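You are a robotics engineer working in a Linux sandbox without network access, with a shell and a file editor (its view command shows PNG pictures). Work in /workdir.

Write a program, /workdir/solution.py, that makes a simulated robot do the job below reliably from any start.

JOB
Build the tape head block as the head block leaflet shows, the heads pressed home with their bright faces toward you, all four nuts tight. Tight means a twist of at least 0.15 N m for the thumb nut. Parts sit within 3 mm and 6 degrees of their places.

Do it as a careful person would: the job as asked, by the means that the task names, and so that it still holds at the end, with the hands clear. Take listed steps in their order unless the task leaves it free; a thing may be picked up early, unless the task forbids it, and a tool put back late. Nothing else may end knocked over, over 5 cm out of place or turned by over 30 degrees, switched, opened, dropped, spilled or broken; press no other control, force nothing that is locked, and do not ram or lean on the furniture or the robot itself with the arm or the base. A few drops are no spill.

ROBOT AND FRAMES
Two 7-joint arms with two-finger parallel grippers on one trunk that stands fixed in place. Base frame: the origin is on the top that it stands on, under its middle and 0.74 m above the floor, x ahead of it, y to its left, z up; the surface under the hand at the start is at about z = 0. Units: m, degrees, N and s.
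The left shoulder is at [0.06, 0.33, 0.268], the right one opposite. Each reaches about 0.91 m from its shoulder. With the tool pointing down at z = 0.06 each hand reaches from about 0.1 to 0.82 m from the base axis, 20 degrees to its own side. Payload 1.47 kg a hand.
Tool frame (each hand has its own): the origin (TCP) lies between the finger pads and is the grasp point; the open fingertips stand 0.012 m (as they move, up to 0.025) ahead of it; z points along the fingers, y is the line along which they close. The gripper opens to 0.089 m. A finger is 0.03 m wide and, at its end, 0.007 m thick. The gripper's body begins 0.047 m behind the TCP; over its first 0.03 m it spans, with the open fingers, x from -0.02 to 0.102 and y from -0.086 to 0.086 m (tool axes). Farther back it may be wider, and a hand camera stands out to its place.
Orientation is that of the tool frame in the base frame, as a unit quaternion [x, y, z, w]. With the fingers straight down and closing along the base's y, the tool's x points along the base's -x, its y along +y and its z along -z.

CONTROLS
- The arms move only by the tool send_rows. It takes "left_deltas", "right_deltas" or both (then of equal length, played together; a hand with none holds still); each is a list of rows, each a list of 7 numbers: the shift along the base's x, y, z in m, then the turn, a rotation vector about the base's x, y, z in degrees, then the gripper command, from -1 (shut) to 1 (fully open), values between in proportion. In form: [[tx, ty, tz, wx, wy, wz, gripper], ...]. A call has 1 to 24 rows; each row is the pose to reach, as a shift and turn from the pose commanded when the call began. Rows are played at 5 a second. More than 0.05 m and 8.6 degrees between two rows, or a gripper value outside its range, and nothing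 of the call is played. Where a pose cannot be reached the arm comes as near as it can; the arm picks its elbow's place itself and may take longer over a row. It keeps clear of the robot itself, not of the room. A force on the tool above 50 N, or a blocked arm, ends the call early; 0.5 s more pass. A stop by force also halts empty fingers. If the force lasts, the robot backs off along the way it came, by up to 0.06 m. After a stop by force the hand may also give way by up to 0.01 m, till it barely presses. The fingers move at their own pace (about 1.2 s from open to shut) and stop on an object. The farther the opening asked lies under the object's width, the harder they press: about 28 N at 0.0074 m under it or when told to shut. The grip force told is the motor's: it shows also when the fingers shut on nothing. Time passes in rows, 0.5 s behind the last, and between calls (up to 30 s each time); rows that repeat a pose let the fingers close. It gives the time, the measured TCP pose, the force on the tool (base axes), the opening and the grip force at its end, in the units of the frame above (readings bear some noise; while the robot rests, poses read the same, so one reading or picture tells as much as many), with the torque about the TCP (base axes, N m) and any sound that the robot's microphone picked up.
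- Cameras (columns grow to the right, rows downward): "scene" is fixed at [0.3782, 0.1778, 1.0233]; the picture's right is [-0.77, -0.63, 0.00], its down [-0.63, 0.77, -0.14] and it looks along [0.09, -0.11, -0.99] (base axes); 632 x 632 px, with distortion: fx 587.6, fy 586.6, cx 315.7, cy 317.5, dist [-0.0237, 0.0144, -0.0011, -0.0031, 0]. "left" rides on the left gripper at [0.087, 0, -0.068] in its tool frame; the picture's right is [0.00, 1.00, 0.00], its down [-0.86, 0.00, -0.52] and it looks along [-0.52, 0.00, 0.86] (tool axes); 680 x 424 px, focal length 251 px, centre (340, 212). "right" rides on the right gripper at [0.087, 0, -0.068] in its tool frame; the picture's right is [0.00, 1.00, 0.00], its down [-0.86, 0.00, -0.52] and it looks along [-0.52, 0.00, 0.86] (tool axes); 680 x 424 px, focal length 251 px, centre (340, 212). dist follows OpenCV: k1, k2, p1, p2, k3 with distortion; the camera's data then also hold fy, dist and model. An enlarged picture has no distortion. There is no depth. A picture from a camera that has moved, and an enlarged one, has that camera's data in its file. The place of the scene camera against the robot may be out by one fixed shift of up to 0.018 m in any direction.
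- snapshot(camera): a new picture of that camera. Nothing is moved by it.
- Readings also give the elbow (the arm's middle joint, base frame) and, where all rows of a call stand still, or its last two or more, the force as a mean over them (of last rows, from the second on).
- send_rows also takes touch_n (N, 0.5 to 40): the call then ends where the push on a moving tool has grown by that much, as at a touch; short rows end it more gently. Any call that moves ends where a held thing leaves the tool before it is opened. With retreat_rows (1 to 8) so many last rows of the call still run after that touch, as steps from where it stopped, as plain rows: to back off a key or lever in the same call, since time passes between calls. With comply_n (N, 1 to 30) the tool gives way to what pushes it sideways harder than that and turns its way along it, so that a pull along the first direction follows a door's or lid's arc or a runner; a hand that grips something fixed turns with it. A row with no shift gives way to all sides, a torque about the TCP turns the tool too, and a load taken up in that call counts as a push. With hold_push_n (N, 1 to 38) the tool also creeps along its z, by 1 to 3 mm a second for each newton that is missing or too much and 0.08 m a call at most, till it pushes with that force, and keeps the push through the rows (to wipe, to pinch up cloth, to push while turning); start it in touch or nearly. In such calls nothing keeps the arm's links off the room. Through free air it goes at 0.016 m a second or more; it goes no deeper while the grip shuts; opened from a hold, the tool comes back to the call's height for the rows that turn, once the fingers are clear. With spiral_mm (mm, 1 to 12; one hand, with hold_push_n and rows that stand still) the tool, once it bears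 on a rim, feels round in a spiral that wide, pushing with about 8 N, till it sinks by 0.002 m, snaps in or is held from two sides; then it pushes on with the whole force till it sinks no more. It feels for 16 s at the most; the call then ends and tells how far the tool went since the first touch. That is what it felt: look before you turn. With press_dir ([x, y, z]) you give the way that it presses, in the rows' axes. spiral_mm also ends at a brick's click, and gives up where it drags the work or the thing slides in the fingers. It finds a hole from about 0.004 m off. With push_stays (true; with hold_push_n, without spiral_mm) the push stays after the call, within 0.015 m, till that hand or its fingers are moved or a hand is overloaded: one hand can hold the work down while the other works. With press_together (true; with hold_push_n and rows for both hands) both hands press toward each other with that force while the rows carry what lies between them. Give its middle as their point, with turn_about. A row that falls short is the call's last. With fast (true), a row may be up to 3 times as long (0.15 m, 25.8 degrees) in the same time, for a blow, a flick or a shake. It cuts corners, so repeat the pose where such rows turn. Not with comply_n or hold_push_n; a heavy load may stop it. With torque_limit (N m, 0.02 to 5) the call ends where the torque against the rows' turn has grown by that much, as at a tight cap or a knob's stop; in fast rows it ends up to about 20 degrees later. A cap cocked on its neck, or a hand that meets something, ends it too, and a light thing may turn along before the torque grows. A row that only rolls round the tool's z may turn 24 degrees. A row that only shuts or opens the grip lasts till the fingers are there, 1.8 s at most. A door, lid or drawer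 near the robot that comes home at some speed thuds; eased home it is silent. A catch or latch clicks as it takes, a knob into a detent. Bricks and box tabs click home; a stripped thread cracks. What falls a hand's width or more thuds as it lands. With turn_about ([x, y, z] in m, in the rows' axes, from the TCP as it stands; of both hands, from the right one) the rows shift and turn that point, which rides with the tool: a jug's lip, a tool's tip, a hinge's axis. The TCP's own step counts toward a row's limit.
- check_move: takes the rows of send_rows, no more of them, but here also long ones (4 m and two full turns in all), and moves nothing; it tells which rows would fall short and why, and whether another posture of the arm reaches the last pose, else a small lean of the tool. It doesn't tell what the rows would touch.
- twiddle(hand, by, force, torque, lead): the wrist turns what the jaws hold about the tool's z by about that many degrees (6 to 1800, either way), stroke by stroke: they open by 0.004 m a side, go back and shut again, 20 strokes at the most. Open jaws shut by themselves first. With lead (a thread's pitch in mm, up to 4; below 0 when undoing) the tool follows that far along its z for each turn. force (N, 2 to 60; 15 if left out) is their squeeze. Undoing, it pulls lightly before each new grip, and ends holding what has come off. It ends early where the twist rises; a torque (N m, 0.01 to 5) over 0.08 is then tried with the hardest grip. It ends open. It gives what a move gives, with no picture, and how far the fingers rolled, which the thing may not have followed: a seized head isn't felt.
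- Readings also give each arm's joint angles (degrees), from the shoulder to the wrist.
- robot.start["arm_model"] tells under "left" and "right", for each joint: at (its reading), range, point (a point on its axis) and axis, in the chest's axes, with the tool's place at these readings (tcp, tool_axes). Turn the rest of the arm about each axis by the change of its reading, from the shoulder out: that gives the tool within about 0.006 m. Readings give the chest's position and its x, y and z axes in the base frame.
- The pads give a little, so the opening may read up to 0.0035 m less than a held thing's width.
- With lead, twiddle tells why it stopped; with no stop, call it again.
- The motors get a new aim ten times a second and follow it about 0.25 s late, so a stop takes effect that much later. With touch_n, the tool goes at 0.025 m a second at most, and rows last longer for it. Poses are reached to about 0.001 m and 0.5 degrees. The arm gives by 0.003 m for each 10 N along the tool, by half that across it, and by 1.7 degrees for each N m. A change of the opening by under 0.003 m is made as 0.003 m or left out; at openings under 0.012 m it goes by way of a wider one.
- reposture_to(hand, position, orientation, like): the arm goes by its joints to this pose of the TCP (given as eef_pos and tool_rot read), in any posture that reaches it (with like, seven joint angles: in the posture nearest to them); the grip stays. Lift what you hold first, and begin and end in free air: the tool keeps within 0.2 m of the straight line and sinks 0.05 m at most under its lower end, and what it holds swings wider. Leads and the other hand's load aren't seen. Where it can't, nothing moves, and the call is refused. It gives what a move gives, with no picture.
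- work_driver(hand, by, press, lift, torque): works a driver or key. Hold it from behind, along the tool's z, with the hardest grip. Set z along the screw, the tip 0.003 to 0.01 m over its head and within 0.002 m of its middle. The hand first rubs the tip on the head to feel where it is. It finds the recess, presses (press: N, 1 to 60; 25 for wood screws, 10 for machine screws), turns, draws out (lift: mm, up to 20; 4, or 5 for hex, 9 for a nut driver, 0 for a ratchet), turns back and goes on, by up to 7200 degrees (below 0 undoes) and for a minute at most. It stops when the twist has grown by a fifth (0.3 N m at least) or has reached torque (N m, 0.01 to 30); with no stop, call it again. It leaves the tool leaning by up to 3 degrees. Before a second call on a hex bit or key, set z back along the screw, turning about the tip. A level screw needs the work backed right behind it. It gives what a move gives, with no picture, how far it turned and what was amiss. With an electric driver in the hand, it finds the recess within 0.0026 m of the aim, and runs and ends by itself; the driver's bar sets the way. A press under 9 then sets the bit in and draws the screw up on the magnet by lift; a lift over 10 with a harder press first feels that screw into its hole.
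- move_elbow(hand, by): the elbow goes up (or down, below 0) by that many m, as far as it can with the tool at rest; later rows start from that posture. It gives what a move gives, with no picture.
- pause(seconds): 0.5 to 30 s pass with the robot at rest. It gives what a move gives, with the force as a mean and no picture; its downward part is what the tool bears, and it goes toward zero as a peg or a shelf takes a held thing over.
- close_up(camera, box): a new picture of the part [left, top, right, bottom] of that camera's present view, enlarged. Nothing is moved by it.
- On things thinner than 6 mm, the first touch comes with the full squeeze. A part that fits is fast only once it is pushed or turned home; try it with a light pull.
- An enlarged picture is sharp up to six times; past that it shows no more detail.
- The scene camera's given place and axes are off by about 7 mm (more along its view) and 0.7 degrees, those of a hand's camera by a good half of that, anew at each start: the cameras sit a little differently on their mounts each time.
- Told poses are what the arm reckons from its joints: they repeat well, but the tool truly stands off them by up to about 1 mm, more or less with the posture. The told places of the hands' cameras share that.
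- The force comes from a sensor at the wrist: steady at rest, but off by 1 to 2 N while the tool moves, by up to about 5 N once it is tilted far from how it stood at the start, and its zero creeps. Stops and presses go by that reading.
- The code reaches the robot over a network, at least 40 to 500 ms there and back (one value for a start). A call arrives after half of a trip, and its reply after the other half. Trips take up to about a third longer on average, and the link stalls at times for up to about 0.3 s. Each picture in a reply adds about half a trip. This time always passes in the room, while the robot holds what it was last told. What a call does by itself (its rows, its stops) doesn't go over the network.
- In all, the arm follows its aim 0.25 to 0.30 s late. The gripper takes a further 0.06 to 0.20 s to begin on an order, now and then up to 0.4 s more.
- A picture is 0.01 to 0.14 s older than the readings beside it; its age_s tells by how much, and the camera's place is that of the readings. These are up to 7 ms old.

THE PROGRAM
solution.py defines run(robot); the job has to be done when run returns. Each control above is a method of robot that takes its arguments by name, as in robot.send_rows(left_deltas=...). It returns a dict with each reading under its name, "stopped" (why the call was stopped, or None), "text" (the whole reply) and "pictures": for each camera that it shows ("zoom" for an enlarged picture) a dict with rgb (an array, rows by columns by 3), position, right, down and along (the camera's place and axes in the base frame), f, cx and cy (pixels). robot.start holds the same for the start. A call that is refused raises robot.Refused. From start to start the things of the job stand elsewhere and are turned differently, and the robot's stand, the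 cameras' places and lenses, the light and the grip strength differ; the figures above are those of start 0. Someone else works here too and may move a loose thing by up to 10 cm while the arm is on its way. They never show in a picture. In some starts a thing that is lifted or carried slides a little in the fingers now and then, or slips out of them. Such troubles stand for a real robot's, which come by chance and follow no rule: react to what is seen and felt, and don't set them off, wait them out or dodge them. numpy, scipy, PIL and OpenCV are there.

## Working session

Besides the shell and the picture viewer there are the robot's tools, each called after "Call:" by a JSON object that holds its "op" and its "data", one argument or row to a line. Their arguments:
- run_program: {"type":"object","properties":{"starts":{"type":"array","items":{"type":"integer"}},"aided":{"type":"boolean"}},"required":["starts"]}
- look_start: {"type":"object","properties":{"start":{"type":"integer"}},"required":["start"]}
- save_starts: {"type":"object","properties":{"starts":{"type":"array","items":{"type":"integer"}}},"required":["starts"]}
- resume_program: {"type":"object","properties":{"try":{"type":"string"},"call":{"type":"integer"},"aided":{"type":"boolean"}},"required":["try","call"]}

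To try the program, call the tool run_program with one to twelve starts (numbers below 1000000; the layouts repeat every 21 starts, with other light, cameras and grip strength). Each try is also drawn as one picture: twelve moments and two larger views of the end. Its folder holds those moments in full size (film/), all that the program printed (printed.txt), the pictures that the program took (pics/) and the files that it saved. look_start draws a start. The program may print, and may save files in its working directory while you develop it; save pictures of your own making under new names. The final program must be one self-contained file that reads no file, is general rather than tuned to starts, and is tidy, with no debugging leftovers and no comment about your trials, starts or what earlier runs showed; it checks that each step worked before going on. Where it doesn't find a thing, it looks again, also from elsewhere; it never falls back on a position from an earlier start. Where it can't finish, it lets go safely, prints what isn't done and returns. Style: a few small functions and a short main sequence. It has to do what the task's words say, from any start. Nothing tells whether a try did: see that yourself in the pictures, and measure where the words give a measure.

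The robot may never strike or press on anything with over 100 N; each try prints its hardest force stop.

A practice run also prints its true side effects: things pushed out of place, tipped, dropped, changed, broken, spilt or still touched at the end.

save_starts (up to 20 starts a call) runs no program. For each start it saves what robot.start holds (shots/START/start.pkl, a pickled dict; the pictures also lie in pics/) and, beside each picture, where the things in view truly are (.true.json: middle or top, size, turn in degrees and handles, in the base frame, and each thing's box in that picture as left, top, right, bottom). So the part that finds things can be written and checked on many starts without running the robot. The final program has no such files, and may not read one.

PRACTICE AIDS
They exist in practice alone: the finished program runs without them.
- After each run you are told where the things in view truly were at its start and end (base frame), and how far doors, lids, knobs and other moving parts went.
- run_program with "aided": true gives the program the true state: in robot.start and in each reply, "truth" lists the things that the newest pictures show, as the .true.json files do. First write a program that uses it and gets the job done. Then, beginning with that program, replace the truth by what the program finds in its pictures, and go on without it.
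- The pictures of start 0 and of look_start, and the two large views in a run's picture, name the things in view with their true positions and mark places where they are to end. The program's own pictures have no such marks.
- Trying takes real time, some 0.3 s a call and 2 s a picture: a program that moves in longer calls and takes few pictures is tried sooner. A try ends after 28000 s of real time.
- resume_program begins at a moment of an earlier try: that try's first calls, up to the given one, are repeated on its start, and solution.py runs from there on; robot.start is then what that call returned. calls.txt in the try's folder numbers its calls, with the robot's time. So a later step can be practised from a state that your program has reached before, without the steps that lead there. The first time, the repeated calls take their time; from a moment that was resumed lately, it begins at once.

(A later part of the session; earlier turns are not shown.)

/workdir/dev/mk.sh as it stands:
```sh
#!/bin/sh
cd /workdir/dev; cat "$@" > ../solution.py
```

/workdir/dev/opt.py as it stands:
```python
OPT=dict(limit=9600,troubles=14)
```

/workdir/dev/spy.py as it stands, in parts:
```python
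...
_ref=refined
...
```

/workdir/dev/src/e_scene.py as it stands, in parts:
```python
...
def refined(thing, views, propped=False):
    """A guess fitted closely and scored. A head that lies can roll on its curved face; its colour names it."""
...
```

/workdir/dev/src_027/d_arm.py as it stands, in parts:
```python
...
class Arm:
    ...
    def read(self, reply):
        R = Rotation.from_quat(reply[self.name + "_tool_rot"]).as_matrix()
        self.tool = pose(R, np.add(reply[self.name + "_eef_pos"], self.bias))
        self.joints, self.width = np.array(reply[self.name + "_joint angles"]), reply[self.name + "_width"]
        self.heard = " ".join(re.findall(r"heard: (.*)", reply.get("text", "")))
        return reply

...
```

```bash
cd /workdir/dev; cat src/d_arm.py src/f_room.py
```

```text
# ---------------------------------------------------------------- arms

MOUNT = shift((0.087, 0, -0.068)) @ frame((-0.518, 0, 0.855), Y)
FOCAL, PICTURE, FULL_WIDTH = 251.4, np.array([680, 424]), 0.089


def fingertips(width):
    """How far the fingertips stand ahead of the tool's origin at this opening."""
    return 0.025 - 0.013 * (np.maximum(width - 0.010, 0) / 0.079) ** 2


def finger_shape(width):
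    tip, shape = fingertips(width) / MM, Shape()
    for side in (1, -1):
        shape.solid(rectangle(32, 9, 0, side * (width / MM / 2 + 4)), tip - 60, tip + 1)
        shape.solid(rectangle(32, 16, 0, side * (width / MM / 2 + 8)), tip - 60, tip - 16)
    return shape


def hand_balls(width, opening):
    """Balls (x, y, z, radius; tool's frame) for all that the hand sweeps between two openings."""
    tip, inner, outer = fingertips(width) / MM, width / MM / 2, opening / MM / 2
    half = np.array([*product(np.linspace(-15, 15, 5), [inner], (tip, tip - 8, tip - 24), [0]),
                     *product(np.linspace(-15, 15, 9), [outer + 7], (tip, tip - 8), [0]),
                     *product(np.linspace(-15, 15, 5), [outer + 14], (tip - 17, tip - 30), [0]),
                     *product((-6, 6), (outer + 8, outer + 30), (-40, -65), [15]),
                     (0, 25, -72, 28), (0, 25, -105, 32), (0, 64, -72, 20), (0, 58, -95, 24)])
    middle = [(0, 0, -150, 45), (0, 0, -200, 48), (55, 0, -80, 18), (92, 0, -74, 22)]
    return np.vstack([half, half * (1, -1, 1, 1), middle]) * MM


class Arm:
    """One arm with its hand camera. Poses are kept in the frame that the cameras agree on."""

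    def __init__(self, robot, name, side):
        self.robot, self.name, self.side = robot, name, side
        model = robot.start["arm_model"][name]
        chest = pose(np.array(robot.start["chest axes"]).T, robot.start["chest position"])
        self.axes, self.pivots = unit(np.array(model["axis"]) @ chest[:3, :3].T), apply(chest, model["point"])
        self.zero, self.limits = np.array(model["at"]), np.array(model["range"])
        self.home = chest @ shift(model["tcp"]) @ frame(model["tool_axes"][2], model["tool_axes"][0])
        self.rest = shift(self.pivots[0] + (0.16, 0.05 * side, 0.15)) @ pointing_down(0)
        self.hub = shift(self.pivots[0] + (0.35, -0.22 * side, 0.06)) @ pointing_down(0)
        self.opening, self.load = FULL_WIDTH, None
        self.mount_error, self.offset, self.bias = np.eye(4), np.zeros(3), np.zeros(3)
        self.read(robot.start)
        self.aim = self.tool.copy()

    def read(self, reply):
        R = Rotation.from_quat(reply[self.name + "_tool_rot"]).as_matrix()
        self.tool = pose(R, np.add(reply[self.name + "_eef_pos"], self.bias))
        self.joints, self.width = np.array(reply[self.name + "_joint angles"]), reply[self.name + "_width"]
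        self.heard = " ".join(re.findall(r"heard: (.*)", reply.get("text", "")))
        return reply

    def call(self, control, **arguments):
        """Runs one of the robot's controls and takes over its readings."""
        try:
            return self.read(getattr(self.robot, control)(**arguments))
        except self.robot.Refused as refusal:
            raise Trouble(f"{control} was refused ({refusal})") from None

    def balls(self):
        """Balls for the hand as it is, and for what it holds."""
        balls = hand_balls(min(self.width, self.opening), max(self.width, self.opening))
        if self.load is None:
            return balls
        points = apply(self.load.pose, self.load.kind.shape.edges[::7, :3])
        return np.vstack([balls, np.column_stack([points, np.full(len(points), 2 * MM)])])

    def chain(self, joints):
        """For rows of joint angles: the tool's poses, and a point and the axis of each joint."""
        T, pivots, axes = np.tile(np.eye(4), (len(joints), 1, 1)), [], []
        for pivot, axis, change in zip(self.pivots, self.axes, (joints - self.zero).T):
            pivots.append(T[:, :3, :3] @ pivot + T[:, :3, 3])
            axes.append(T[:, :3, :3] @ axis)
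            step = np.tile(np.eye(4), (len(joints), 1, 1))
            step[:, :3, :3] = Rotation.from_rotvec(np.outer(change, axis), degrees=True).as_matrix()
            step[:, :3, 3] = pivot - step[:, :3, :3] @ pivot
            T = T @ step
        return T @ self.home, np.stack(pivots, 1), np.stack(axes, 1)

    def solve(self, goals):
        """Joint angles with the elbow up for each goal, and the degrees they have to spare before
        a joint comes to its end, or the elbow or the wrist is so straight that it may flip over."""
        out = goals[:, :3, 3] - 0.25 * goals[:, :3, 2] - self.pivots[0]
        joints = np.tile([0.0, 20, 0, 90, 0, 60, 0], (len(goals), 1))
        joints[:, 0] = self.axes[0, 2] * heading(out.T)
        T, _, axes = self.chain(joints)
        roll = Rotation.from_rotvec(rotation_between(T, goals), degrees=True).as_quat()
        joints[:, 6] = np.degrees(2 * np.arctan((roll[:, :3] * axes[:, 6]).sum(1) / (roll[:, 3] + 1e-12)))
        for _ in range(20):
            T, pivots, axes = self.chain(joints)
            error = np.hstack([goals[:, :3, 3] - T[:, :3, 3], 0.3 * np.radians(rotation_between(T, goals))])
            J = np.concatenate([np.cross(axes, T[:, None, :3, 3] - pivots), 0.3 * axes], 2)
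            J[:, 2] = 0
            step = (J @ np.linalg.solve(J.transpose(0, 2, 1) @ J + 1e-4 * np.eye(6), error[..., None]))[..., 0]
            joints += np.degrees(step / np.maximum(1, np.abs(step).max(1, keepdims=True) / 0.3))
            joints[:, 6] = (joints[:, 6] + 180) % 360 - 180
        low, high = self.limits.T
        spare = np.hstack([joints - low - 12, high - 12 - joints, joints[:, [3, 5]] - (34, 8)])
        return joints, np.where(norm(error, axis=1) < 0.5 * MM, np.maximum(spare.min(1), -60), -90)

    def posture(self, goal):
        return self.solve(goal[None])[0][0]

    def links(self, joints):
        """Points along the arm, for rows of joint angles."""
        pivots, t = self.chain(joints)[1], np.linspace(0, 1, 6)[:, None]
        return np.hstack([pivots[:, [a]] * (1 - t) + pivots[:, [b]] * t for a, b in ((1, 2), (3, 4), (4, 6))])[:, 3:]

    def through(self, stations):
        """Rows of joint angles that lead through the stations in steps short enough to play."""
        rows = [stations[:1]]
        for a, b in zip(stations, stations[1:]):
            T = self.chain(np.linspace(a, b, 21))[0]
            steps = np.r_[distance(T[1:], T[:-1]) / 0.04, norm(rotation_between(T[1:], T[:-1]), axis=1) / 7.5]
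            rows.append(np.linspace(a, b, int(20 * steps.max()) + 2)[1:])
        return np.vstack(rows)

    def is_twisted(self):
        return np.abs(self.joints - self.posture(self.tool))[:6].max() > 100

    def untwist(self):
        """Rises clear of the bench, and goes by the joints to a posture that the plans expect."""
        for _ in range(5):
            self.move(raised(self.aim, np.clip(0.2 - self.aim[2, 3], 0, 0.04)))
        self.call("reposture_to", hand=self.name, position=self.hub[:3, 3].tolist(),
                  orientation=Rotation.from_matrix(self.hub[:3, :3]).as_quat().tolist(),
                  like=self.posture(self.hub).tolist())
        self.aim = self.tool.copy()

    def raise_elbow(self):
        """The arm lets its elbow drift as it moves; this brings it back up, where the plans expect it."""
        planned, actual = self.chain(np.array([self.posture(self.tool), self.joints]))[1][:, 3]
        if norm(planned - actual) > 0.04:
            self.call("move_elbow", hand=self.name, by=0.2)

    def play(self, path, **options):
        """Goes through a list of poses as far as the arm reaches; returns why it was stopped, or None."""
        for start in range(0, len(path), 20):
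            poses = path[start:start + 20]
            rows = [[*(T - self.aim)[:3, 3], *rotation_between(self.aim, T), 2 * self.opening / FULL_WIDTH - 1]
                    for T in poses]
            reply = self.call("send_rows", **{self.name + "_deltas": np.array(rows).tolist()}, **options)
            if reply["stopped"] or "out of reach" in reply["text"] or "hold_push_n" in options:
                self.aim = self.tool.copy()
                return reply["stopped"]
            self.aim = poses[-1].copy()
        return None

    def go_along(self, route):
        """Plays a route through free air leg by leg, until the arm falls short of one."""
        stride = 20 if self.side > 0 else 5
        for leg in (route[start:start + stride] for start in range(0, len(route), stride)):
            self.raise_elbow()
            if stopped := self.play(leg):
                raise Trouble(stopped.split(";")[0])
            if not np.allclose(self.aim, leg[-1]):
                return

    def move(self, goal, step=0.03, **options):
        return self.play(line(self.aim, goal, step), **options)

    def grip(self, opening):
        self.opening = float(np.clip(opening, 0, FULL_WIDTH))
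        self.play([self.aim] * 2)

    def twiddle(self, **how):
        """Turns what is between the jaws, and leaves them open; returns why it stopped, or None."""
        reply = self.call("twiddle", hand=self.name, **how)
        self.aim, self.opening, self.load = self.tool.copy(), self.width, None
        return reply["stopped"]

    def look(self, points, margin=0.0):
        """An enlarged view of the points; it also tells where the tool truly stands."""
        points = np.reshape(points, (-1, 3))
        local = apply(inv(self.tool @ MOUNT @ self.mount_error), points)
        depths = np.maximum(local[:, 2:], 0.02)
        pixels = FOCAL * local[:, :2] / depths + PICTURE / 2
        span = np.ptp(pixels, axis=0) + 2 * margin * FOCAL / depths.mean()
        half = PICTURE / 2 * np.clip((span / PICTURE).max(), 1 / 6, 1)
        middle = np.clip((pixels.min(0) + pixels.max(0)) / 2, half, PICTURE - half)
        box = np.r_[middle - half, middle + half].round().astype(int).tolist()
        picture = self.robot.close_up(camera=self.name, box=box)["pictures"]["zoom"]
        told = shift(picture["position"] + self.offset) @ frame(picture["along"], picture["right"])
        tool = told @ inv(MOUNT)
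        self.bias = self.bias + (tool - self.tool)[:3, 3]
        self.tool, self.aim = tool, tool.copy()
        return View(picture, told, told @ self.mount_error, points.mean(0), [(finger_shape(self.width), tool)])


def looking(spot, yaw, tilt, above=0, away=0.25):
    """The tool's pose that shows a spot from so far away, so many degrees above the picture's middle."""
    return shift(spot) @ pointing_down(yaw, tilt) @ pose(MOUNT) @ shift(-away * turn(X, above)[:3, 2]) @ inv(MOUNT)


class Room:
    """What is known of the bench: the tray, the plate, the leaflet, and the parts, loose or fitted."""

    def __init__(self):
        self.tray, self.plate, self.leaflet, self.loose, self.fitted = None, None, None, [], []

    @property
    def known(self):
        return self.loose + self.fitted

    @staticmethod
    def bodies(arm):
        """Blocks for the trunk, the shoulders and the other arm at rest."""
        other = [(60, -330 * arm.side, 0, 0, 130, 900), (170, -380 * arm.side, 90, 0, 90, 900)]
        return blocks(np.eye(4), ROBOT + other)

    def floors(self):
        return np.vstack([blocks(self.tray, GROUND), blocks(self.plate, SLAB)])

    def ground(self, point):
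        """The spot on the bench, tray or plate under a point."""
        return np.r_[point[:2], max(block[5] for block in self.floors() if beside(block, point) < 0)]

    def furniture(self, arm, over_plate=PINS):
        """The fixed blocks. Until the plate is found, the whole bench counts as tall."""
        if self.plate is None:
            return np.vstack([self.bodies(arm), blocks(np.eye(4), [(0, 0, 2000, 2000, 0, 280)])])
        steps = [(0, 95 + 3.9 * i, 215, 98 - 3.9 * i, 0, 16.7 * (i + 1)) for i in range(16)]
        return np.vstack([self.bodies(arm), self.floors(), blocks(self.plate, over_plate), blocks(self.leaflet, steps)])

    def obstacles(self, arm, but=None):
        return np.vstack([self.furniture(arm)] + [t.block() for t in self.known if t is not but])

    def taken(self, spot):
        return any(beside(thing.block(), spot) < 0.006 for thing in self.known)

    def arm_gap(self, arm, joints):
        return gap(self.furniture(arm), arm.links(joints), 0.055)

    def reach(self, arm, goals):
        """The degrees that the joints have to spare at each goal; below 0 where the arm cannot go.

        Hand and wrist stay in front of the trunk, since there may be no way back from beside it.
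        """
        joints, spare = arm.solve(goals)
        clear = (self.arm_gap(arm, joints) > 0) & (ball_gap(self.bodies(arm), goals, arm.balls()) > 0.01)
        in_front = apply(goals, [(0, 0, 0), (0, 0, -0.2)])[..., 0].min(1) > 0.07
        return np.where(clear & in_front, spare, -1)

    def route(self, arm, goal):
        """Poses that lead up as far as needed, across with room to spare, and down to the goal; or None."""
        lifts, balls = np.array([0, 0.03, 0.06, 0.1, 0.16, 0.25]), arm.balls()
        obstacles = np.vstack([self.furniture(arm, BLANKET)] + [thing.block() for thing in self.known])
        firsts, lasts = (np.array([raised(T, lift) for lift in lifts]) for T in (arm.aim, goal))
        (starts, ease), (ends, spare) = arm.solve(firsts), arm.solve(lasts)
        starts[:, 6] += 360 * np.rint((arm.joints[6] - starts[:, 6]) / 360)
        ways = product(([], [arm.posture(arm.hub)]), np.flatnonzero(ease > -90), np.flatnonzero(spare > -5))
        rises, most, path = lifts + np.maximum(0, -8 - ease) / 10, 0.002, None
        for via, i, j in sorted(ways, key=lambda way: 0.25 * len(way[0]) + rises[way[1]] + lifts[way[2]]):
            joints = arm.through([starts[i], *via, ends[j]])
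            across = arm.chain(joints)[0]
            free = min(ball_gap(obstacles, across, balls).min(), self.arm_gap(arm, joints).min() + 0.012)
            if free > most:
                most, path = free, [*line(arm.aim, firsts[i]), *across[1:-1], lasts[j], *line(lasts[j], goal)]
            if free > 0.012:
                break
        return path

    def travel(self, arm, goal):
        """Takes the hand to the goal, planning anew wherever the arm falls short of its route."""
        for attempt in range(4):
            arm.aim = arm.tool.copy()
            route = self.route(arm, goal)
            if attempt == 2 or arm.is_twisted() or not (route or self.route(arm, arm.hub)):
                arm.untwist()
                route = self.route(arm, goal)
            if not route:
                break
            arm.go_along(route)
            if distance(arm.tool, goal) < 0.008 and norm(rotation_between(arm.tool, goal)) < 5:
                return
        raise Trouble(f"the {arm.name} hand cannot get where it is sent")

    def viewpoints(self, arm, points, count, slant=40, away=0.19):
        """Tool poses that show the points above the fingers at about that slant, from as many sides as can be."""
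        spot = np.mean(points, axis=0)
        options = list(product(range(0, 360, 30), (-15, 0, 15, 30, 45), (0, 16), (away, away + 0.06, away + 0.13)))
        goals = np.array([looking(spot, *option) for option in options])
        rays, (_, tilts, aboves, ranges) = (goals @ MOUNT)[:, :3, 3] - spot, np.transpose(options)
        sight, obstacles = spot + rays[:, None] * np.linspace(0.2, 1, 17)[:, None], self.obstacles(arm)
        good = (self.reach(arm, goals) > 3) & (ball_gap(obstacles, goals, arm.balls()) > 0.025)
        local = apply(inv(goals @ MOUNT), points)
        good &= (np.abs(local[..., 1] / local[..., 2] + 0.27) < 0.54).all(1)
        cost = 10 * ranges + np.abs(tilts) / 100 + aboves * away / 8 + np.abs(angle(rays, Z) - slant) / 12
        cost = np.where(good, cost + 300 * np.maximum(0, 0.01 - gap(obstacles, sight, 0)), np.inf)
        if not good.any():
            raise Trouble("no view of the place can be had")
        for _ in range(count):
            best = cost.argmin()
            yield goals[best]
            cost += 4 * np.exp(-angle(rays, rays[best]) / 25)
```

```bash
cd /workdir/dev; cat src/e_scene.py src/g_grasp.py; cat spy.py dbg.py
```

```text
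# ---------------------------------------------------------------- parts and room

ASKEW, BY_SCORE = 8, attrgetter("score")


def attitudes(ups, step):
    """Orientations with one of these directions of the part up, at every yaw."""
    return np.array([turn(Z, yaw) @ frame(up, (1, 1e-3, 1e-6)).T for up in ups for yaw in range(0, 360, step)])


def is_flat(T, degrees=3):
    return np.abs(T[..., 2, :3]).max(-1) > np.cos(np.radians(degrees))


def tipped(*degrees):
    return attitudes([(0, np.sin(a), np.cos(a)) for a in np.radians(degrees)], 12)


SPOOL, KNOB = tipped(0, 20, 35, 50, 70, 90), tipped(0, 20, 35, 50, 70, 90, 110, 130, 155, 180)
BOX = attitudes([v for v in product(range(-2, 3), repeat=3) if 0 in v and 2 in np.abs(v)], 12)


@dataclass(eq=False)
class Kind:
    """A sort of part. To fit it, the fingertips reach bite (mm) past its middle and push (N) it home;
    let go while leaning by lean (degrees) or less, it comes to stand upright."""
    name: str
    shape: Shape
    size: tuple
    attitudes: np.ndarray | None
    bite: float
    lean: float
    push: float = 10

    @property
    def round(self):
        return self.attitudes is SPOOL or self.attitudes is KNOB

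    @property
    def yaws(self):
        """Turns about its own axis after which the part looks the same."""
        return range(0, 360, 15) if self.round else (0,) if self.attitudes is BOX else (0, 180)

    def depth(self, T):
        """How far the part reaches below its origin in these poses."""
        return -(T[..., 2, :3] @ np.vstack(self.shape.corners).T).min(-1)

    def twist(self, A, B):
        """The angle between two poses, as far as it can be told on this part."""
        if not self.round:
            return norm(rotation_between(A, B), axis=-1)
        apart = angle(A[..., :3, 2], B[..., :3, 2])
        return np.minimum(apart, 180 - apart) if self.attitudes is SPOOL else apart


HEAD = head_shape()
ERASE, RECORD, PLAY = (Kind(name + " head", HEAD, (22, 20.8, 22), BOX, bite=5, lean=0, push=20)
                       for name in ("erase", "record", "play"))
SHIELD = Kind("hum shield", shield_shape(), (28, 26, 27), BOX, bite=6, lean=30, push=15)
GUIDE = Kind("tape guide", spool(9, 31, waist=6.5, flange=12), (18, 18, 31), SPOOL, bite=6, lean=15)
COLLAR = Kind("nylon collar", spool(9, 11.8, 3.4), (18, 18, 12), SPOOL, bite=3, lean=30)
IDLER = Kind("idler roller", spool(19, 16, waist=15.5, flange=4), (38, 38, 16), SPOOL, bite=6, lean=45)
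PINCH = Kind("pinch roller", spool(21, 15.8, hub=11), (42, 42, 16), SPOOL, bite=5, lean=45)
NUT = Kind("thumb nut", nut_shape(), (24.5, 24.5, 14), KNOB, bite=-1, lean=15)
COVER = Kind("head cover", cover_shape(), (38, 200, 8), None, bite=2, lean=0)
SMALL = (ERASE, SHIELD, GUIDE, COLLAR, IDLER, PINCH, NUT)

# Upright blocks: x, y, half length, half width, corner radius, top.
ROBOT = [(0, 0, 0, 0, 50, 170), (0, 0, 0, 0, 30, 1000), (60, 330, 0, 0, 70, 330), (60, -330, 0, 0, 70, 330)]
# The bench and the tray, in the frame of the plate as it is first found.
GROUND = [(0, 0, 2000, 2000, 0, -30), (0, 55, 388, 139, 0, -20), (-235, -60, 74.5, 17.5, 0, -8),
          *[(384 * s, 55, 4, 140, 0, -8) for s in (1, -1)], *[(43 * s, 120, 4, 30, 0, -8) for s in (1, -1)]]
# The plate itself, what stands on it, and a layer that covers any part which has not been seen.
SLAB = [(0, 0, 135, 60, 0, 0)]
PINS = [(-84, 27, 0, 0, 3, 50), (84, 27, 0, 0, 3, 50), (-105, -31, 0, 0, 3, 39), (105, -31, 0, 0, 3, 39),
        (78, -31, 0, 0, 5, 34)]
BLANKET = [(0, 0, 2000, 2000, 0, 15), (0, 0, 135, 60, 0, 55)]


def blocks(T, rows):
    """Upright blocks in the base frame: x, y, half length, half width, corner radius, top, yaw."""
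    rows = np.array(rows, float) * MM
    return np.column_stack([apply(T, rows[:, :3] * (1, 1, 0))[:, :2], rows[:, 2:5], rows[:, 5] + T[2, 3],
                            np.full(len(rows), np.arctan2(T[1, 0], T[0, 0]))])


def beside(block, points):
    x, y, length, width, radius, _, yaw = block
    local = (points[..., 0] - x + 1j * (points[..., 1] - y)) * np.exp(-1j * yaw)
    a, b = np.abs(local.real) - length, np.abs(local.imag) - width
    return np.hypot(np.maximum(a, 0), np.maximum(b, 0)) + np.minimum(np.maximum(a, b), 0) - radius


def gap(obstacles, points, radii):
    """For each row of balls, the least distance to any block (up to 5 cm; below 0 inside one)."""
    least = np.full(len(points), 0.05)
    for block in obstacles:
        over = points[..., 2] - block[5]
        near = np.flatnonzero((over - radii).min(1) < least)
        aside, over = beside(block, points[near]), over[near]
        apart = np.hypot(np.maximum(aside, 0), np.maximum(over, 0)) + np.minimum(np.maximum(aside, over), 0)
        least[near] = np.minimum(least[near], (apart - radii).min(1))
    return least


def ball_gap(obstacles, poses, balls):
    return gap(obstacles, apply(poses, balls[:, :3]), balls[:, 3])


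@dataclass(eq=False)
class Thing:
    kind: Kind
    pose: np.ndarray
    score: float = 0
    share: float = 0

    @property
    def at(self):
        return self.pose[:3, 3]

    @property
    def sure(self):
        return self.score > 20 and self.share > 0.55

    def same_as(self, other):
        """Only the shield can share its place with another part."""
        return norm(self.at - other.at) < 0.01 and (self.kind is SHIELD) == (other.kind is SHIELD)

    def block(self):
        corners = apply(self.pose, np.vstack(self.kind.shape.corners))
        if self.kind.round and abs(self.pose[2, 2]) > 0.98:
            return [*self.at[:2], 0, 0, self.kind.size[0] / 2 * MM, corners[:, 2].max(), 0]
        middle, size, yaw = cv2.minAreaRect(corners[:, :2].astype(np.float32))
        return [*middle, size[0] / 2, size[1] / 2, 0, corners[:, 2].max(), np.radians(yaw)]


def blobs(view, tray, x, y, *half):
    """Places in a tile of the bench that differ from what lies along and across them."""
    steps = [np.arange(-h - 0.03, h + 0.03, 2 * MM) for h in half]
    grid = np.stack(np.meshgrid(x + steps[0], y + steps[1], -0.008), -1)[:, :, 0]
    points = apply(tray, grid.reshape(-1, 3))
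    pixels = view.project(points).reshape(*grid.shape[:2], 2)
    image = np.log(view.sample(pixels) + 15)
    odd = np.min([norm(image - ndimage.median_filter(image, size, mode="mirror"), axis=2)
                  for size in ((45, 1, 1), (1, 45, 1))], axis=0)
    odd = ndimage.gaussian_filter(np.tanh(odd / 0.4), 3)
    peaks = (odd == ndimage.maximum_filter(odd, 7)) & (odd > 0.3) & view.shows(pixels, 12)
    peaks &= (np.abs(grid[..., :2] - (x, y)) < np.add(half, 0.004)).all(-1)
    return points[peaks.ravel()]


def crossing(eyes, rays):
    """The point nearest to these lines of sight, and by how much they miss it."""
    across = np.eye(3) - rays[:, :, None] * rays[:, None]
    point = np.linalg.solve(across.sum(0), (across @ eyes[..., None]).sum(0))[:, 0]
    return point, norm(across @ (point - eyes)[..., None])


def cover_guesses(views):
    """Poses for the cover, wherever two views show a stripe of the right length."""
    for a, b in combinations(views, 2):
        for first, second, order in product(a.stripes(), b.stripes(), (1, -1)):
            ends, misses = zip(*(crossing(np.array([a.eye, b.eye]), np.array(rays))
                                 for rays in zip(first, second[::order])))
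            way = ends[1] - ends[0]
            if max(misses) < 0.004 and abs(norm(way) - STRIPE * MM) < 0.007 and abs(way[2]) < 0.07:
                level = pose(frame(way, np.cross(way, Z)), np.mean(ends, axis=0)) @ turn(X, 90)
                poses = np.array([level @ turn(Y, roll) @ shift(-0.0044 * Z) for roll in (0, 15, -15, 30, -30)])
                yield max((Thing(COVER, T, *agreement(COVER.shape, T, [a, b])) for T in poses), key=BY_SCORE)


def guesses(kind, spot, views, offsets, count):
    """The likeliest ways, all different, in which a part of this kind may rest near a spot."""
    if kind is COVER:
        return cover_guesses(views)
    poses, found = kind.attitudes.copy(), []
    poses[:, :3, 3] = spot + np.outer(kind.depth(poses), Z)
    poses, scores = search(kind.shape, poses, views, offsets)
    scores -= ASKEW * ~is_flat(poses)
    for _ in range(count):
        found.append(Thing(kind, poses[scores.argmax()], scores.max()))
        scores[kind.twist(poses, found[-1].pose) < 25] = -np.inf
    return found


def settle(kind, T, views, rise=0.01, roll=0.01, pitch=0.01):
    """A resting part's pose fitted to the views; the figures (mm, degrees) free it from how it rests."""
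    return fit(kind.shape, T, views, (3, 3, rise, roll, pitch, 6), (1.5, 1.5, 1, 0.6, 0.4), frame(Z, T[:3, 2] + 1e-3))


def refind(thing, view):
    """The thing's pose in a new view, or None if it is no longer there."""
    poses, _ = search(thing.kind.shape, thing.pose[None], [view], lattice(3.5, 0.5))
    T = settle(thing.kind, poses[0], [view])
    return T if agreement(thing.kind.shape, T, [view])[1] > 0.5 else None


def refined(thing, views, propped=False):
    """A guess fitted closely and scored. A head that lies can roll on its curved face; its colour names it."""
    kind, flat = thing.kind, is_flat(thing.pose, 0.5) and not propped
    rolls = kind.shape is HEAD and abs(thing.pose[2, 2]) < 0.5
    T = settle(kind, thing.pose, views, 3, 0.05 if flat and not rolls else 8, 0.05 if flat else 8)
    score, share = agreement(kind.shape, T, views)
    if kind.shape is HEAD:
        red, green, _ = np.mean([view.colour(HEAD, T) for view in views], axis=0)
        kind = RECORD if red > 1.35 * green + 15 else PLAY if green > 1.1 * red + 5 else ERASE
    return Thing(kind, T, score - ASKEW * (propped or not (flat or is_flat(T))), share)


def recognise(kinds, spot, views, offsets, count, known):
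    """The likeliest thing that rests near a spot and is not known yet; if none fits well, it may be propped up."""
    rough = [thing for kind in kinds for thing in guesses(kind, spot, views, offsets, count)
             if not any(map(thing.same_as, known))]
    fine = sorted((refined(thing, views) for thing in sorted(rough, key=BY_SCORE)[-count:]), key=BY_SCORE)
    if fine and fine[-1].share < 0.7 and len(views) > 2:
        fine += [refined(refined(thing, views, True), views, True) for thing in fine[-5:]]
    return max(fine, key=BY_SCORE, default=Thing(kinds[0], shift(spot)))


# ---------------------------------------------------------------- grasps

PLAY_ROOM, HOVER = 0.009, 0.045
HEAD_STANCE = 3.5  # degrees: a head let go leaning forward by this much settles back on its narrow foot
TILTS = np.arange(-45, 61, 15)
LEANS = np.array([turn(Y, a) for a in range(0, 360, 15)])


@dataclass
class Grasp:
    """A way to take a thing: the tool's pose in the part before the jaws close, and the part's in the tool after.

    With a tilt it is to be set down so on the bench; with none it can go on the plate.
    """
    cost: float
    approach: np.ndarray
    hold: np.ndarray
    width: float
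    opening: float
    tilt: float | None
    thing: Thing
    arm: Arm = None


def jaw_lines(thing):
    """Frames in the part whose y is a line that the jaws can close along."""
    if not thing.kind.round:
        return [turn(Z, a) for a in range(0, 360, 90)] + [turn(X, 90), turn(X, -90)]
    up = thing.pose[2, :3]
    if abs(up[2]) > 0.99:
        return [turn(Z, a) for a in range(0, 360, 15)]
    level = turn(Z, heading(up))
    return [level, level @ turn(Z, 180), level @ turn(X, 90), level @ turn(X, -90)]


def contact(kind, side):
    """The part's width along the y of that frame, and points where both pads can bear on it."""
    corners = np.vstack(kind.shape.corners) @ side[:3, :3]
    low, high = corners[:, 1].min(), corners[:, 1].max()
    ends = corners[corners[:, 1] < low + 0.4 * MM], corners[corners[:, 1] > high - 0.4 * MM]
    box = np.clip([np.max([end.min(0) for end in ends], 0), np.min([end.max(0) for end in ends], 0)], -0.016, 0.016)
    x, _, z = np.linspace(*box, 8).T
    return high - low, np.array(list(product(x, [(low + high) / 2], z)))


def holds(thing, side):
    """The part's poses in jaws that close along one line, its width there, their cost, and which suit fitting."""
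    kind, (width, patch) = thing.kind, contact(thing.kind, side)
    tip, options = fingertips(width), list(product({-3, 0, 2.5, 5, 8, kind.bite}, (0, -4, 4, -8, 8, -12, 12)))
    places = [shift((aside * MM, patch[0, 1], depth * MM - tip)) for depth, aside in options]
    poses = inv(side @ LEANS[:, None] @ np.array(places)).reshape(-1, 4, 4)
    depth, aside = np.tile(options, (len(LEANS), 1)).T
    patch = apply(poses @ side, patch)
    padded = ((np.abs(patch[..., 0]) < 0.014) & (patch[..., 2] < tip - MM)).mean(1)
    square = (poses[:, 2, 2] < -0.99) & (depth == kind.bite) & (aside == 0)
    square &= thing.pose[2, 2] > 0.995 and (kind.round or abs(side[0, 1]) > 0.9)
    return poses, width, np.where(padded > 0.3, 10 * (1 - padded) ** 2 + (aside / 10) ** 2, np.inf), square


def settings(kind, poses, balls):
    """For each way of holding the part: the best tilt for setting it down, and what that costs."""
    tools = np.array([pointing_down(0, tilt) for tilt in TILTS])
    parts = tools[:, None] @ poses
    lean = angle(parts[..., 2, :3], Z)
    lean = np.minimum(lean, 180 - lean) if kind.attitudes is SPOOL else lean
    lying = np.abs(lean - 90) < 1 if kind.round else is_flat(parts, 1)
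    cost = np.select([lean < kind.lean + 1, lean > 179, lying], [lean / 20, 16, 8], np.inf)
    hand = (apply(tools, balls[:, :3])[..., 2] - balls[:, 3]).min(1)
    fall = (parts[..., 2, 3] - kind.depth(parts) - hand[:, None]) / MM
    cost += np.where(fall < (3 if kind.lean else -1), np.maximum(0, fall + 2) / 3, np.inf) + (TILTS[:, None] / 70) ** 2
    return TILTS[cost.argmin(0)], cost.min(0)


def way_out(tools):
    """The steepest way up that runs between the jaws."""
    jaws = tools[..., :3, 1]
    return unit(Z - jaws * jaws[..., 2:])


def grasps(thing, obstacles, to_fit, whim):
    """All grasps that leave the hand room; in some the closing jaws turn the part a little."""
    upright = thing.kind.round and thing.pose[2, 2] > 0.99
    under = obstacles[:, 5] < thing.at[2] - thing.kind.depth(thing.pose) + 4 * MM
    for side, twist in product(jaw_lines(thing), (0,) if upright else (0, 12, -12, 24, -24)):
        poses, width, cost, square = holds(thing, side)
        turned = inv(pose(thing.pose)) @ turn(Z, twist) @ pose(thing.pose)
        opening = contact(thing.kind, turned @ side)[0] + PLAY_ROOM
        tools, balls = thing.pose @ turned @ inv(poses), hand_balls(width, opening)
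        (tilts, setting), square = settings(thing.kind, poses, balls), square & (to_fit and not twist)
        cost = np.where(square, -4, cost + setting) + 2 * (1 + tools[:, 2, 2]) + abs(twist) / 3
        keep = np.flatnonzero(np.isfinite(cost) & (tools[:, 2, 2] < -0.45) & (np.abs(tools[:, 2, 1]) < 0.55))
        floors, walls = (ball_gap(some, tools[keep], balls) / MM for some in (obstacles[under], obstacles[~under]))
        for i, floor, wall in zip(keep, floors, walls):
            if min(floor, wall) > 0.5 and opening < 0.07:
                risk = 4 / (floor + 0.5) + 6 * (1 + whim) / (wall + 0.5) + whim * np.random.random()
                yield Grasp(cost[i] + risk, turned @ inv(poses[i]), poses[i], width, opening,
                            None if square[i] else tilts[i], thing)


def best_grasp(room, arms, things, to_fit, whim):
    """The best grasp of any of these things, or None. After a failure, whim makes for another, roomier choice."""
    found = [grasp for thing in things for grasp in grasps(thing, room.obstacles(arms[0], thing), to_fit, whim)]
    best, found = None, sorted(found, key=lambda grasp: grasp.cost)
    for start, arm in product(range(0, len(found), 300), arms):
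        options = found[start:start + 300]
        if best and best.cost < options[0].cost:
            break
        tools = np.array([grasp.thing.pose @ grasp.approach for grasp in options])
        spare = np.minimum(room.reach(arm, tools), room.reach(arm, raised(tools, 2 * HOVER)) + 4)
        cost = np.where(spare > 0, 3 * np.exp(-np.abs(spare) / 8) + 2 * (arm is not arms[0]), np.inf)
        cost += [grasp.cost for grasp in options]
        if cost.min() < (best.cost if best else np.inf):
            best = replace(options[cost.argmin()], cost=cost.min(), arm=arm)
    return best


def bench_goal(room, arm, tilt, next_arm):
    """The tool's pose that sets its load down on the free bench; if it lies, the next arm can get at its top."""
    part, goals = pose(pointing_down(0, tilt) @ arm.load.pose), []
    if arm.load.kind.shape is HEAD and part[2, 2] > 0.99:
        part = part @ turn(X, HEAD_STANCE)
    for x, y, yaw in product((-0.1, -0.03, 0.04, 0.11), (-0.17, -0.23), range(0, 360, 15)):
        spot = apply(room.tray, (x, y, arm.load.kind.depth(part) - 0.03))
        goals.append(shift(spot) @ turn(Z, yaw) @ part @ inv(arm.load.pose))
    goals, obstacles = np.array(goals), room.obstacles(arm)
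    parts, obstacles = goals @ arm.load.pose, obstacles[obstacles[:, 5] > room.tray[2, 3] - 0.028]
    free = np.minimum(ball_gap(obstacles, goals, arm.balls()), gap(obstacles, parts[:, None, :3, 3], 0.015))
    spare = np.minimum(room.reach(arm, goals), room.reach(arm, raised(goals, 2 * HOVER)))
    cost = -100 * free - np.minimum(spare, 30) / 10 + 3 * distance(goals, arm.tool)
    if abs(part[2, 2]) < 0.5:
        regrips = np.array([shift(T[:3, 3]) @ pointing_down(heading(T[:3, 2]), -30) for T in parts])
        cost -= np.clip([room.reach(next_arm, raised(regrips, h)) for h in (0, 2 * HOVER)], -10, 25).min(0) / 4
    cost[(free < 0.005) | (spare < 0)] = np.inf
    if np.isinf(cost.min()):
        raise Trouble("there is no free place on the bench")
    return goals[cost.argmin()]


def seat_yaw(room, arm, seat):
    """How the load is best turned on its seat, for the fingers to have room and the wrist to be easy."""
    yaws = arm.load.kind.yaws
    goals = np.array([seat @ turn(Z, yaw) @ inv(arm.load.pose) for yaw in yaws])
    free = ball_gap(room.obstacles(arm), goals, hand_balls(arm.width, arm.width + PLAY_ROOM))
    return yaws[np.argmax(np.minimum(free / MM, 6) + np.minimum(room.reach(arm, goals), 50) / 10)]


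# ======== development only ========
import time, json, traceback, re
OPT=globals().get('OPT',{})
_View=View
class View(_View):
    def __init__(s,picture,*a,**k): super().__init__(picture,*a,**k); s.picture=picture; s.n=SPY.n
LOG=[]; T0=time.time()
class Spy:
    def __init__(s,r): s.r=r; s.start=r.start; s.Refused=r.Refused; s.truth=[]; s.n=0; s.clock=0; s.last=None; s.troubles=0
    def __getattr__(s,n):
        def f(**k):
            if time.time()-T0>OPT.get('limit',6000) or s.troubles>OPT.get('troubles',5): raise RuntimeError('cut off')
            s.n+=1; x=getattr(s.r,n)(**k); s.clock=x.get('clock',s.clock)
            if n=='close_up': s.truth=x.get('truth',[])
            t=' | '.join(l for l in x['text'].split('\n') if not l.startswith(('right_','left_','chest','right j','left j','clock')))
            if n!='close_up' and (x.get('stopped') or 'heard' in t or n=='twiddle'): say('   >',n,{a:b for a,b in k.items() if 'deltas' not in a and a!='hand'},t.split('; the commanded')[0][:230],'F',np.round(x.get('left_ft_force',0)).tolist())
            if n=='send_rows' and not x.get('stopped') and 'hold_push_n' not in k and re.search('short|reach|limit',t): say('   ?',t[:260],x[('left' if 'left_deltas' in k else 'right')+'_joint angles'])
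            return x
        return f
def say(*a): print(f'[{SPY.n} {SPY.clock:.0f}s r{time.time()-T0:.0f} c{time.process_time():.0f}]',*a,flush=True)
def mm(p): return (np.asarray(p)*1e3).round(1).tolist()
def true_of(kind,at):
    ts=[t for t in SPY.truth if t['name']==kind.name]
    if not ts: return None
    return min(ts,key=lambda t:norm(np.subtract(t['centre'],at)))
def middle(kind,T): return apply(T,[0,0,-0.004]) if kind.shape is HEAD else T[:3,3]
def vs(kind,T):
    t=true_of(kind,T[:3,3])
    return f"{kind.name} {mm(T[:3,3])} t{angle(T[:3,2],Z):.0f} y{np.degrees(np.arctan2(T[1,0],T[0,0])):.0f}"+(f" err {mm(middle(kind,T)-t['centre'])} true t{t['tilt']} y{t['yaw']}" if t else '')
def wrap(cls,name,after=None,before=None):
    f=getattr(cls,name)
    def g(s,*a,**k):
        if before: before(s,*a,**k)
        r=f(s,*a,**k)
        if after: after(s,r,*a,**k)
        return r
    setattr(cls,name,g)
def log_view(s,v,*a,**k):
    LOG.append(dict(n=v.n,by=sys._getframe(2).f_code.co_name,arm=s.arm.name,width=s.arm.width,focus=v.focus,told=v.told,camera=v.camera,truth=SPY.truth,joints=s.arm.joints,plate=s.room.plate,
        load=s.arm.load and (s.arm.load.kind.name,s.arm.load.pose),loose=[(t.kind.name,t.pose) for t in s.room.loose],fitted=[(t.kind.name,t.pose) for t in s.room.fitted]))
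    if len(LOG)%10==0: pickle.dump(LOG,open('log.pkl','wb'))
import sys
wrap(Eyes,'look',log_view)
wrap(Eyes,'find_kit',lambda s,r:say('kit',es(s.room.plate),es(s.room.leaflet),mm(s.right.offset)))
_rec=recognise
def recognise(kinds,spot,views,*a):
    t=_rec(kinds,spot,views,*a)
    if len(views)>1: say('  see',vs(t.kind,t.pose),f'{t.score:.0f} {t.share:.2f}')
    return t
wrap(Eyes,'take_stock',lambda s,r:say('stock missing',[k.name for k in s.missing()],len(s.room.loose)))
_agr=agreement
def agreement(shape,T,views):
    r=_agr(shape,T,views); who=sys._getframe(1).f_code.co_name
    if who=='calibrate' or who=='refind' and r[1]<0.62: say('  agree',who,mm(T[:3,3]),round(r[1],2))
    return r
wrap(Hands,'follow',lambda s,r,t:say('  follow',vs(t.kind,t.pose)))
def tell(s,g):
    T=g.thing.pose@g.approach
    say(f"PICK {g.thing.kind.name} {g.arm.name} cost {g.cost:.1f} w{g.width*1e3:.0f}/{g.opening*1e3-9:.0f} tilt {angle(T[:3,2],-Z):.0f} camz {T[2,0]:.2f} s {g.hold[0,3]*1e3:.0f} d {(fingertips(g.width)-g.hold[2,3])*1e3:.1f} put {g.tilt}")
wrap(Hands,'pick',lambda s,r,g:say('  gripped',round(s.arm.width*1e3,1),mm(s.arm.load.pose[:3,3]),s.arm.joints.round().tolist()),tell)
wrap(Hands,'feel',lambda s,r,g,f:r and say('  short',round(r*1e3,1)))
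def pre_line(s,st): SPY.H=s.arm.load.pose.copy()
def hand(s,r,st):
    k=s.arm.load.kind; t=true_of(k,s.arm.tool[:3,3]); H=SPY.H
    say('  lined',mm((r-s.arm.aim)[:2,3]),'true',t and (mm(apply(inv(s.arm.tool),t['centre'])-middle(k,H)),t['tilt']))
wrap(Hands,'line_up',hand,pre_line)
def trouble_init(s,*a): Exception.__init__(s,*a); say('  !',*a)
Trouble.__init__=trouble_init
def tr_again(s,arm,goal):
    if getattr(SPY,'__dict__').get('lastgoal') is goal: say('  again',es(arm.tool),'->',es(goal),arm.joints.round().tolist(),arm.solve(goal[None])[0].round().tolist())
    SPY.lastgoal=goal
wrap(Room,'route',None,tr_again)
wrap(Eyes,'follow_plate',lambda s,r:say('  plate',es(s.room.plate)))
wrap(Arm,'untwist',lambda s,r:say('  untwisted',s.joints.round().tolist(),es(s.tool)),lambda s:say('  UNTWIST',s.name,s.joints.round().tolist(),s.posture(s.tool).round().tolist(),es(s.tool)))
def ent(s,r,st,g): SPY.goal=g; say('  entered',mm((s.arm.tool-g)[:3,3]))
wrap(Hands,'enter',ent)
def lg(s):
    if getattr(SPY,'__dict__').get('goal') is not None: say('  pushed',mm((s.arm.tool-SPY.goal)[:3,3])); SPY.goal=None
wrap(Hands,'let_go',None,lg)
wrap(Hands,'carry_out',lambda s,r,st:say('DONE',st.kind.name))
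_ref=refined
def refined(thing,views):
    t=_ref(thing,views)
    if sys._getframe(1).f_code.co_name=='inspect': say('  seat',vs(t.kind,t.pose),f'{t.score:.0f} {t.share:.2f}')
    return t
_co=Hands.carry_out
def carry(s,st):
    if [i for i,x in enumerate(STEPS) if x is st][0] not in OPT.get('skip',()): _co(s,st)
Hands.carry_out=carry
def count_trouble(s,r): SPY.troubles+=1
wrap(Hands,'recover',None,lambda s,st:count_trouble(s,None))
_run=run
def run(robot):
    global SPY; SPY=Spy(robot)
    out=sys.stdout; sys.stdout=open('trace.txt','w')
    try: (globals().get('choose',lambda r:None)(robot) or _run)(SPY)
    except Exception as e: print(e) if 'cut off' in str(e) else traceback.print_exc(file=sys.stdout)
    finally:
        pickle.dump(LOG,open('log.pkl','wb')); sys.stdout.close(); sys.stdout=out
        L=open('trace.txt').read().split('\n'); print(sum('DONE' in l for l in L),'done;',sum('Trying' in l for l in L),'retries;',L[-2][:150],round(time.time()-T0))

import pickle
np.set_printoptions(precision=4,suppress=True,linewidth=170)
def es(T): return f"{(T[:3,3]*1e3).round(1)} {Rotation.from_matrix(T[:3,:3]).as_euler('xyz',degrees=True).round(1)}"
def draw(v,items):
    im=np.ascontiguousarray(v.picture['rgb'][...,::-1])
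    for shape,T in items:
        for u in v.outline(shape,T)[1]: cv2.circle(im,tuple(np.round(u*16).astype(int).tolist()),10,(0,255,0),-1,cv2.LINE_AA,4)
    return im
def tile(ims,cols,sc=0.7,out='/tmp/a.png'):
    ims=[cv2.resize(i,None,fx=sc,fy=sc,interpolation=cv2.INTER_AREA) for i in ims]
    H=max(i.shape[0] for i in ims);W=max(i.shape[1] for i in ims); M=np.zeros(((len(ims)+cols-1)//cols*H,cols*W,3),np.uint8)
    for k,i in enumerate(ims): M[k//cols*H:k//cols*H+i.shape[0],k%cols*W:k%cols*W+i.shape[1]]=i
    cv2.imwrite(out,M)
```

```bash
cd /workdir/dev; python3 - <<'E'
import re
p='spy.py'; s=open(p).read()
s=s.replace("def refined(thing,views):\n    t=_ref(thing,views)","def refined(thing,views,*a):\n    t=_ref(thing,views,*a)")
open(p,'w').write(s)
p='src/e_scene.py'; s=open(p).read()
old="""        fine += [refined(refined(thing, views, True), views, True) for thing in fine[-5:]]
"""
new="""        propped = [refined(refined(thing, views, True), views, True) for thing in fine[-5:]]
        fine += [thing for thing in propped if thing.share > 0.7]
"""
assert old in s
open(p,'w').write(s.replace(old,new))
E
cat k30.py; tail -n 3 ../runs/02[56]*/trace.txt 2>/dev/null | cut -c1-150 | tail -30; ls ../runs | tail -30
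```

```text
# old against new recognition on the inspections that were not convincing
from lab import *
import re,sys
for d in sys.argv[1:]:
    L=logs(d)
    for l in open(d+'/trace.txt'):
        m=re.match(r'\[(\d+) .* see (.*) (-?\d+) ([\d.]+)$',l.strip())
        if not m or float(m[4])>=0.7 or 'cover' in l or int(m[3])<4: continue
        es_=[x for x in L if x['n']<=int(m[1])][-3:]
        if es_[0]['by']!='look_round': continue
        vs=[vw(x) for x in es_]; room=Room(); room.tray=room.plate=es_[0]['plate']
        spot=room.ground(vs[0].focus)
        if abs(vs[0].focus[2]-spot[2]-0.011)>0.003: continue
        known=[Thing(KN[a],T) for a,T in es_[0]['loose']+es_[0]['fitted']]
        t=recognise(SMALL,spot,vs,lattice(20,1.5,range(-10,13,2)),16,known)
        if t.score>int(m[3])+2 or t.sure: print(d[-3:],m[1],re.sub(r'err \[.*\] ','',m[2]),m[3],m[4],'->',t.kind.name,(t.at*1e3).round(),f't{angle(t.pose[:3,2],Z):.0f} y{heading(t.pose[:3,0]):.0f} {t.score:.0f} {t.share:.2f}','SURE' if t.sure else '',flush=True)

==> ../runs/025_start286/trace.txt <==
[833 2981s r7130 c342]   seat thumb nut [358.7, 28.1, 65.0] t0 y-180 err [-1.3, 0.1, -0.0] true t0 y6.0 56 0.87
[833 2981s r7130 c342] DONE thumb nut
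The head block is built.

==> ../runs/025_start287/trace.txt <==
[892 3050s r7448 c350]   seat thumb nut [359.1, 26.6, 65.3] t0 y-179 err [-0.9, 0.6, 0.3] true t0 y-74.0 56 0.87
[892 3050s r7448 c350] DONE thumb nut
The head block is built.

==> ../runs/025_start288/trace.txt <==
[512 1150s r2295 c228]    ? right hand out of reach, approached as far as the arm can: row 1 (row 1: joint 4 at its end (1 is at the shoulder); short 
[513 1151s r2296 c228]   ! the right hand did not get where it was sent
Could not clear away: the right hand did not get where it was sent.

==> ../runs/025_start291/trace.txt <==
[948 3141s r7481 c401]   seat thumb nut [359.5, 25.6, 65.1] t0 y178 err [-0.5, -0.4, 0.1] true t0 y121.0 58 0.89
[948 3141s r7481 c401] DONE thumb nut
The head block is built.

==> ../runs/025_start292/trace.txt <==
[907 2805s r6626 c381]   seat thumb nut [361.7, 27.0, 64.4] t0 y-178 err [1.7, 1.0, -0.6] true t0 y11.0 55 0.86
[907 2805s r6626 c381] DONE thumb nut
The head block is built.

==> ../runs/026_start252/trace.txt <==
[109 239s r342 c16]   plate [463.5  -5.2  29.6] [  0.    0.  179.6]
[124 284s r420 c18]   plate [463.8   7.4  29.3] [  0.  -0. 174.]
[124 284s r420 c18] [{'name': 'head block plate', 'centre': [0.465, 0.007, 0.045], 'size': [0.27, 0.12, 0.07], 'yaw': 174.0, 'tilt': 0, 'foot_top_z': 
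022_start247
022_start249
022_start252
023_start246
024_start246
025_start274
025_start275
025_start277
025_start278
025_start282
025_start284
025_start285
025_start286
025_start287
025_start288
025_start291
025_start292
026_start252
027_start294
027_start295
027_start296
027_start297
027_start298
027_start299
027_start300
027_start301
027_start302
027_start303
027_start304
027_start305
```

```bash
cd /workdir/dev; echo "OPT=dict(limit=1100,troubles=6,skip=(0,1,2,3,6,7,8,11,12))" > opt.py; sh mk.sh src/*.py dbg.py opt.py spy.py; python3 -m py_compile ../solution.py && echo ok; timeout 100 ./py k30.py ../runs/027_start299 2>&1 | tail
```

```text
ok
299 131 record head [791.8, 72.9, 22.5] t90 y105 25 0.55 -> record head [790.  73.  22.] t100 y101 62 0.81 SURE
```

Call:
{"op": "run_program", "data": {
  "starts": [294,300],
  "aided": true
}}

```text
start 294: the program ran to its end; ended at 530 s after 188 calls; force stops 0; side effects: none; picture: runs/028_start294/film.png
truly, at the start (base frame, m): hum shield middle [0.188, -0.063, 0.024], turned 155.0 degrees; tape guide middle [0.594, -0.171, 0.026], turned 30.0 degrees; nylon collar middle [0.676, 0.017, 0.016], turned 9.0 degrees; tape guide middle [0.275, -0.063, 0.026], turned -1.0 degrees; nylon collar middle [0.263, 0.003, 0.016], turned -165.0 degrees; idler roller middle [0.687, -0.048, 0.018], turned -119.0 degrees; pinch roller middle [0.205, 0.045, 0.018], turned 180.0 degrees; head cover middle [0.465, -0.125, 0.027], turned 180.0 degrees; erase head middle [0.729, -0.144, 0.021], turned 81.0 degrees; record head middle [0.739, 0.007, 0.021], turned 24.0 degrees; play head middle [0.828, -0.02, 0.021], turned 78.0 degrees; thumb nut middle [0.792, -0.13, 0.017], turned 172.0 degrees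; thumb nut middle [0.164, -0.13, 0.017], turned 85.0 degrees; thumb nut middle [0.618, -0.096, 0.017], turned 129.0 degrees; thumb nut middle [0.46, -0.197, 0.017], turned -76.0 degrees; head block leaflet middle [0.465, -0.332, 0.133], turned 180.0 degrees
truly, at the end (base frame, m): hum shield middle [0.188, -0.063, 0.024], turned 155.0 degrees; tape guide middle [0.594, -0.171, 0.026], turned 30.0 degrees; nylon collar middle [0.676, 0.017, 0.016], turned 9.0 degrees; tape guide middle [0.275, -0.063, 0.026], turned -1.0 degrees; nylon collar middle [0.263, 0.003, 0.016], turned -165.0 degrees; idler roller middle [0.687, -0.048, 0.018], turned -119.0 degrees; pinch roller middle [0.205, 0.045, 0.018], turned 180.0 degrees; head cover middle [0.465, -0.125, 0.027], turned 180.0 degrees; erase head middle [0.729, -0.144, 0.021], turned 81.0 degrees; record head middle [0.739, 0.007, 0.021], turned 24.0 degrees; play head middle [0.828, -0.02, 0.021], turned 78.0 degrees; thumb nut middle [0.792, -0.13, 0.017], turned 172.0 degrees; thumb nut middle [0.164, -0.13, 0.017], turned 85.0 degrees; thumb nut middle [0.618, -0.096, 0.017], turned 129.0 degrees; thumb nut middle [0.46, -0.197, 0.017], turned -76.0 degrees; head block tray middle [0.465, -0.06, 0.011], turned 180.0 degrees
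0 done; 0 retries; cut off 1106

start 300: the program ran to its end; ended at 530 s after 186 calls; force stops 0; side effects: none; picture: runs/028_start300/film.png
truly, at the start (base frame, m): hum shield middle [0.168, -0.03, 0.024], turned -1.0 degrees; tape guide middle [0.398, -0.197, 0.026], turned -1.0 degrees; nylon collar middle [0.748, -0.119, 0.016], turned 7.0 degrees; tape guide middle [0.252, -0.145, 0.026], turned 177.0 degrees; nylon collar middle [0.264, 0.04, 0.016], turned 97.0 degrees; idler roller middle [0.826, -0.026, 0.018], turned -49.0 degrees; pinch roller middle [0.205, 0.045, 0.018], turned 180.0 degrees; head cover middle [0.465, -0.125, 0.027], turned 180.0 degrees; erase head middle [0.695, -0.029, 0.021], turned -41.0 degrees; record head middle [0.745, -0.07, 0.021], turned 114.0 degrees; play head middle [0.521, 0.103, 0.011], turned 94.0 degrees; thumb nut middle [0.723, 0.022, 0.017], turned 160.0 degrees; thumb nut middle [0.098, -0.004, 0.017], turned 53.0 degrees; thumb nut middle [0.681, -0.126, 0.017], turned -17.0 degrees; thumb nut middle [0.327, -0.142, 0.017], turned 37.0 degrees; head block plate middle [0.465, -0.005, 0.045], turned 180.0 degrees
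truly, at the end (base frame, m): hum shield middle [0.168, -0.03, 0.024], turned -1.0 degrees; tape guide middle [0.398, -0.197, 0.026], turned -1.0 degrees; nylon collar middle [0.748, -0.119, 0.016], turned 7.0 degrees; tape guide middle [0.302, -0.1, 0.026], turned 166.0 degrees; nylon collar middle [0.264, 0.04, 0.016], turned 97.0 degrees; idler roller middle [0.826, -0.026, 0.018], turned -49.0 degrees; pinch roller middle [0.205, 0.045, 0.018], turned 180.0 degrees; head cover middle [0.465, -0.125, 0.027], turned 180.0 degrees; erase head middle [0.696, -0.03, 0.02], turned -41.0 degrees; record head middle [0.745, -0.071, 0.02], turned 114.0 degrees; play head middle [0.521, 0.103, 0.011], turned 94.0 degrees; thumb nut middle [0.723, 0.022, 0.017], turned 160.0 degrees; thumb nut middle [0.098, -0.004, 0.017], turned 53.0 degrees; thumb nut middle [0.681, -0.126, 0.017], turned -17.0 degrees; thumb nut middle [0.327, -0.142, 0.017], turned 37.0 degrees; head block plate middle [0.465, -0.005, 0.045], turned 180.0 degrees
0 done; 0 retries; cut off 1110
```

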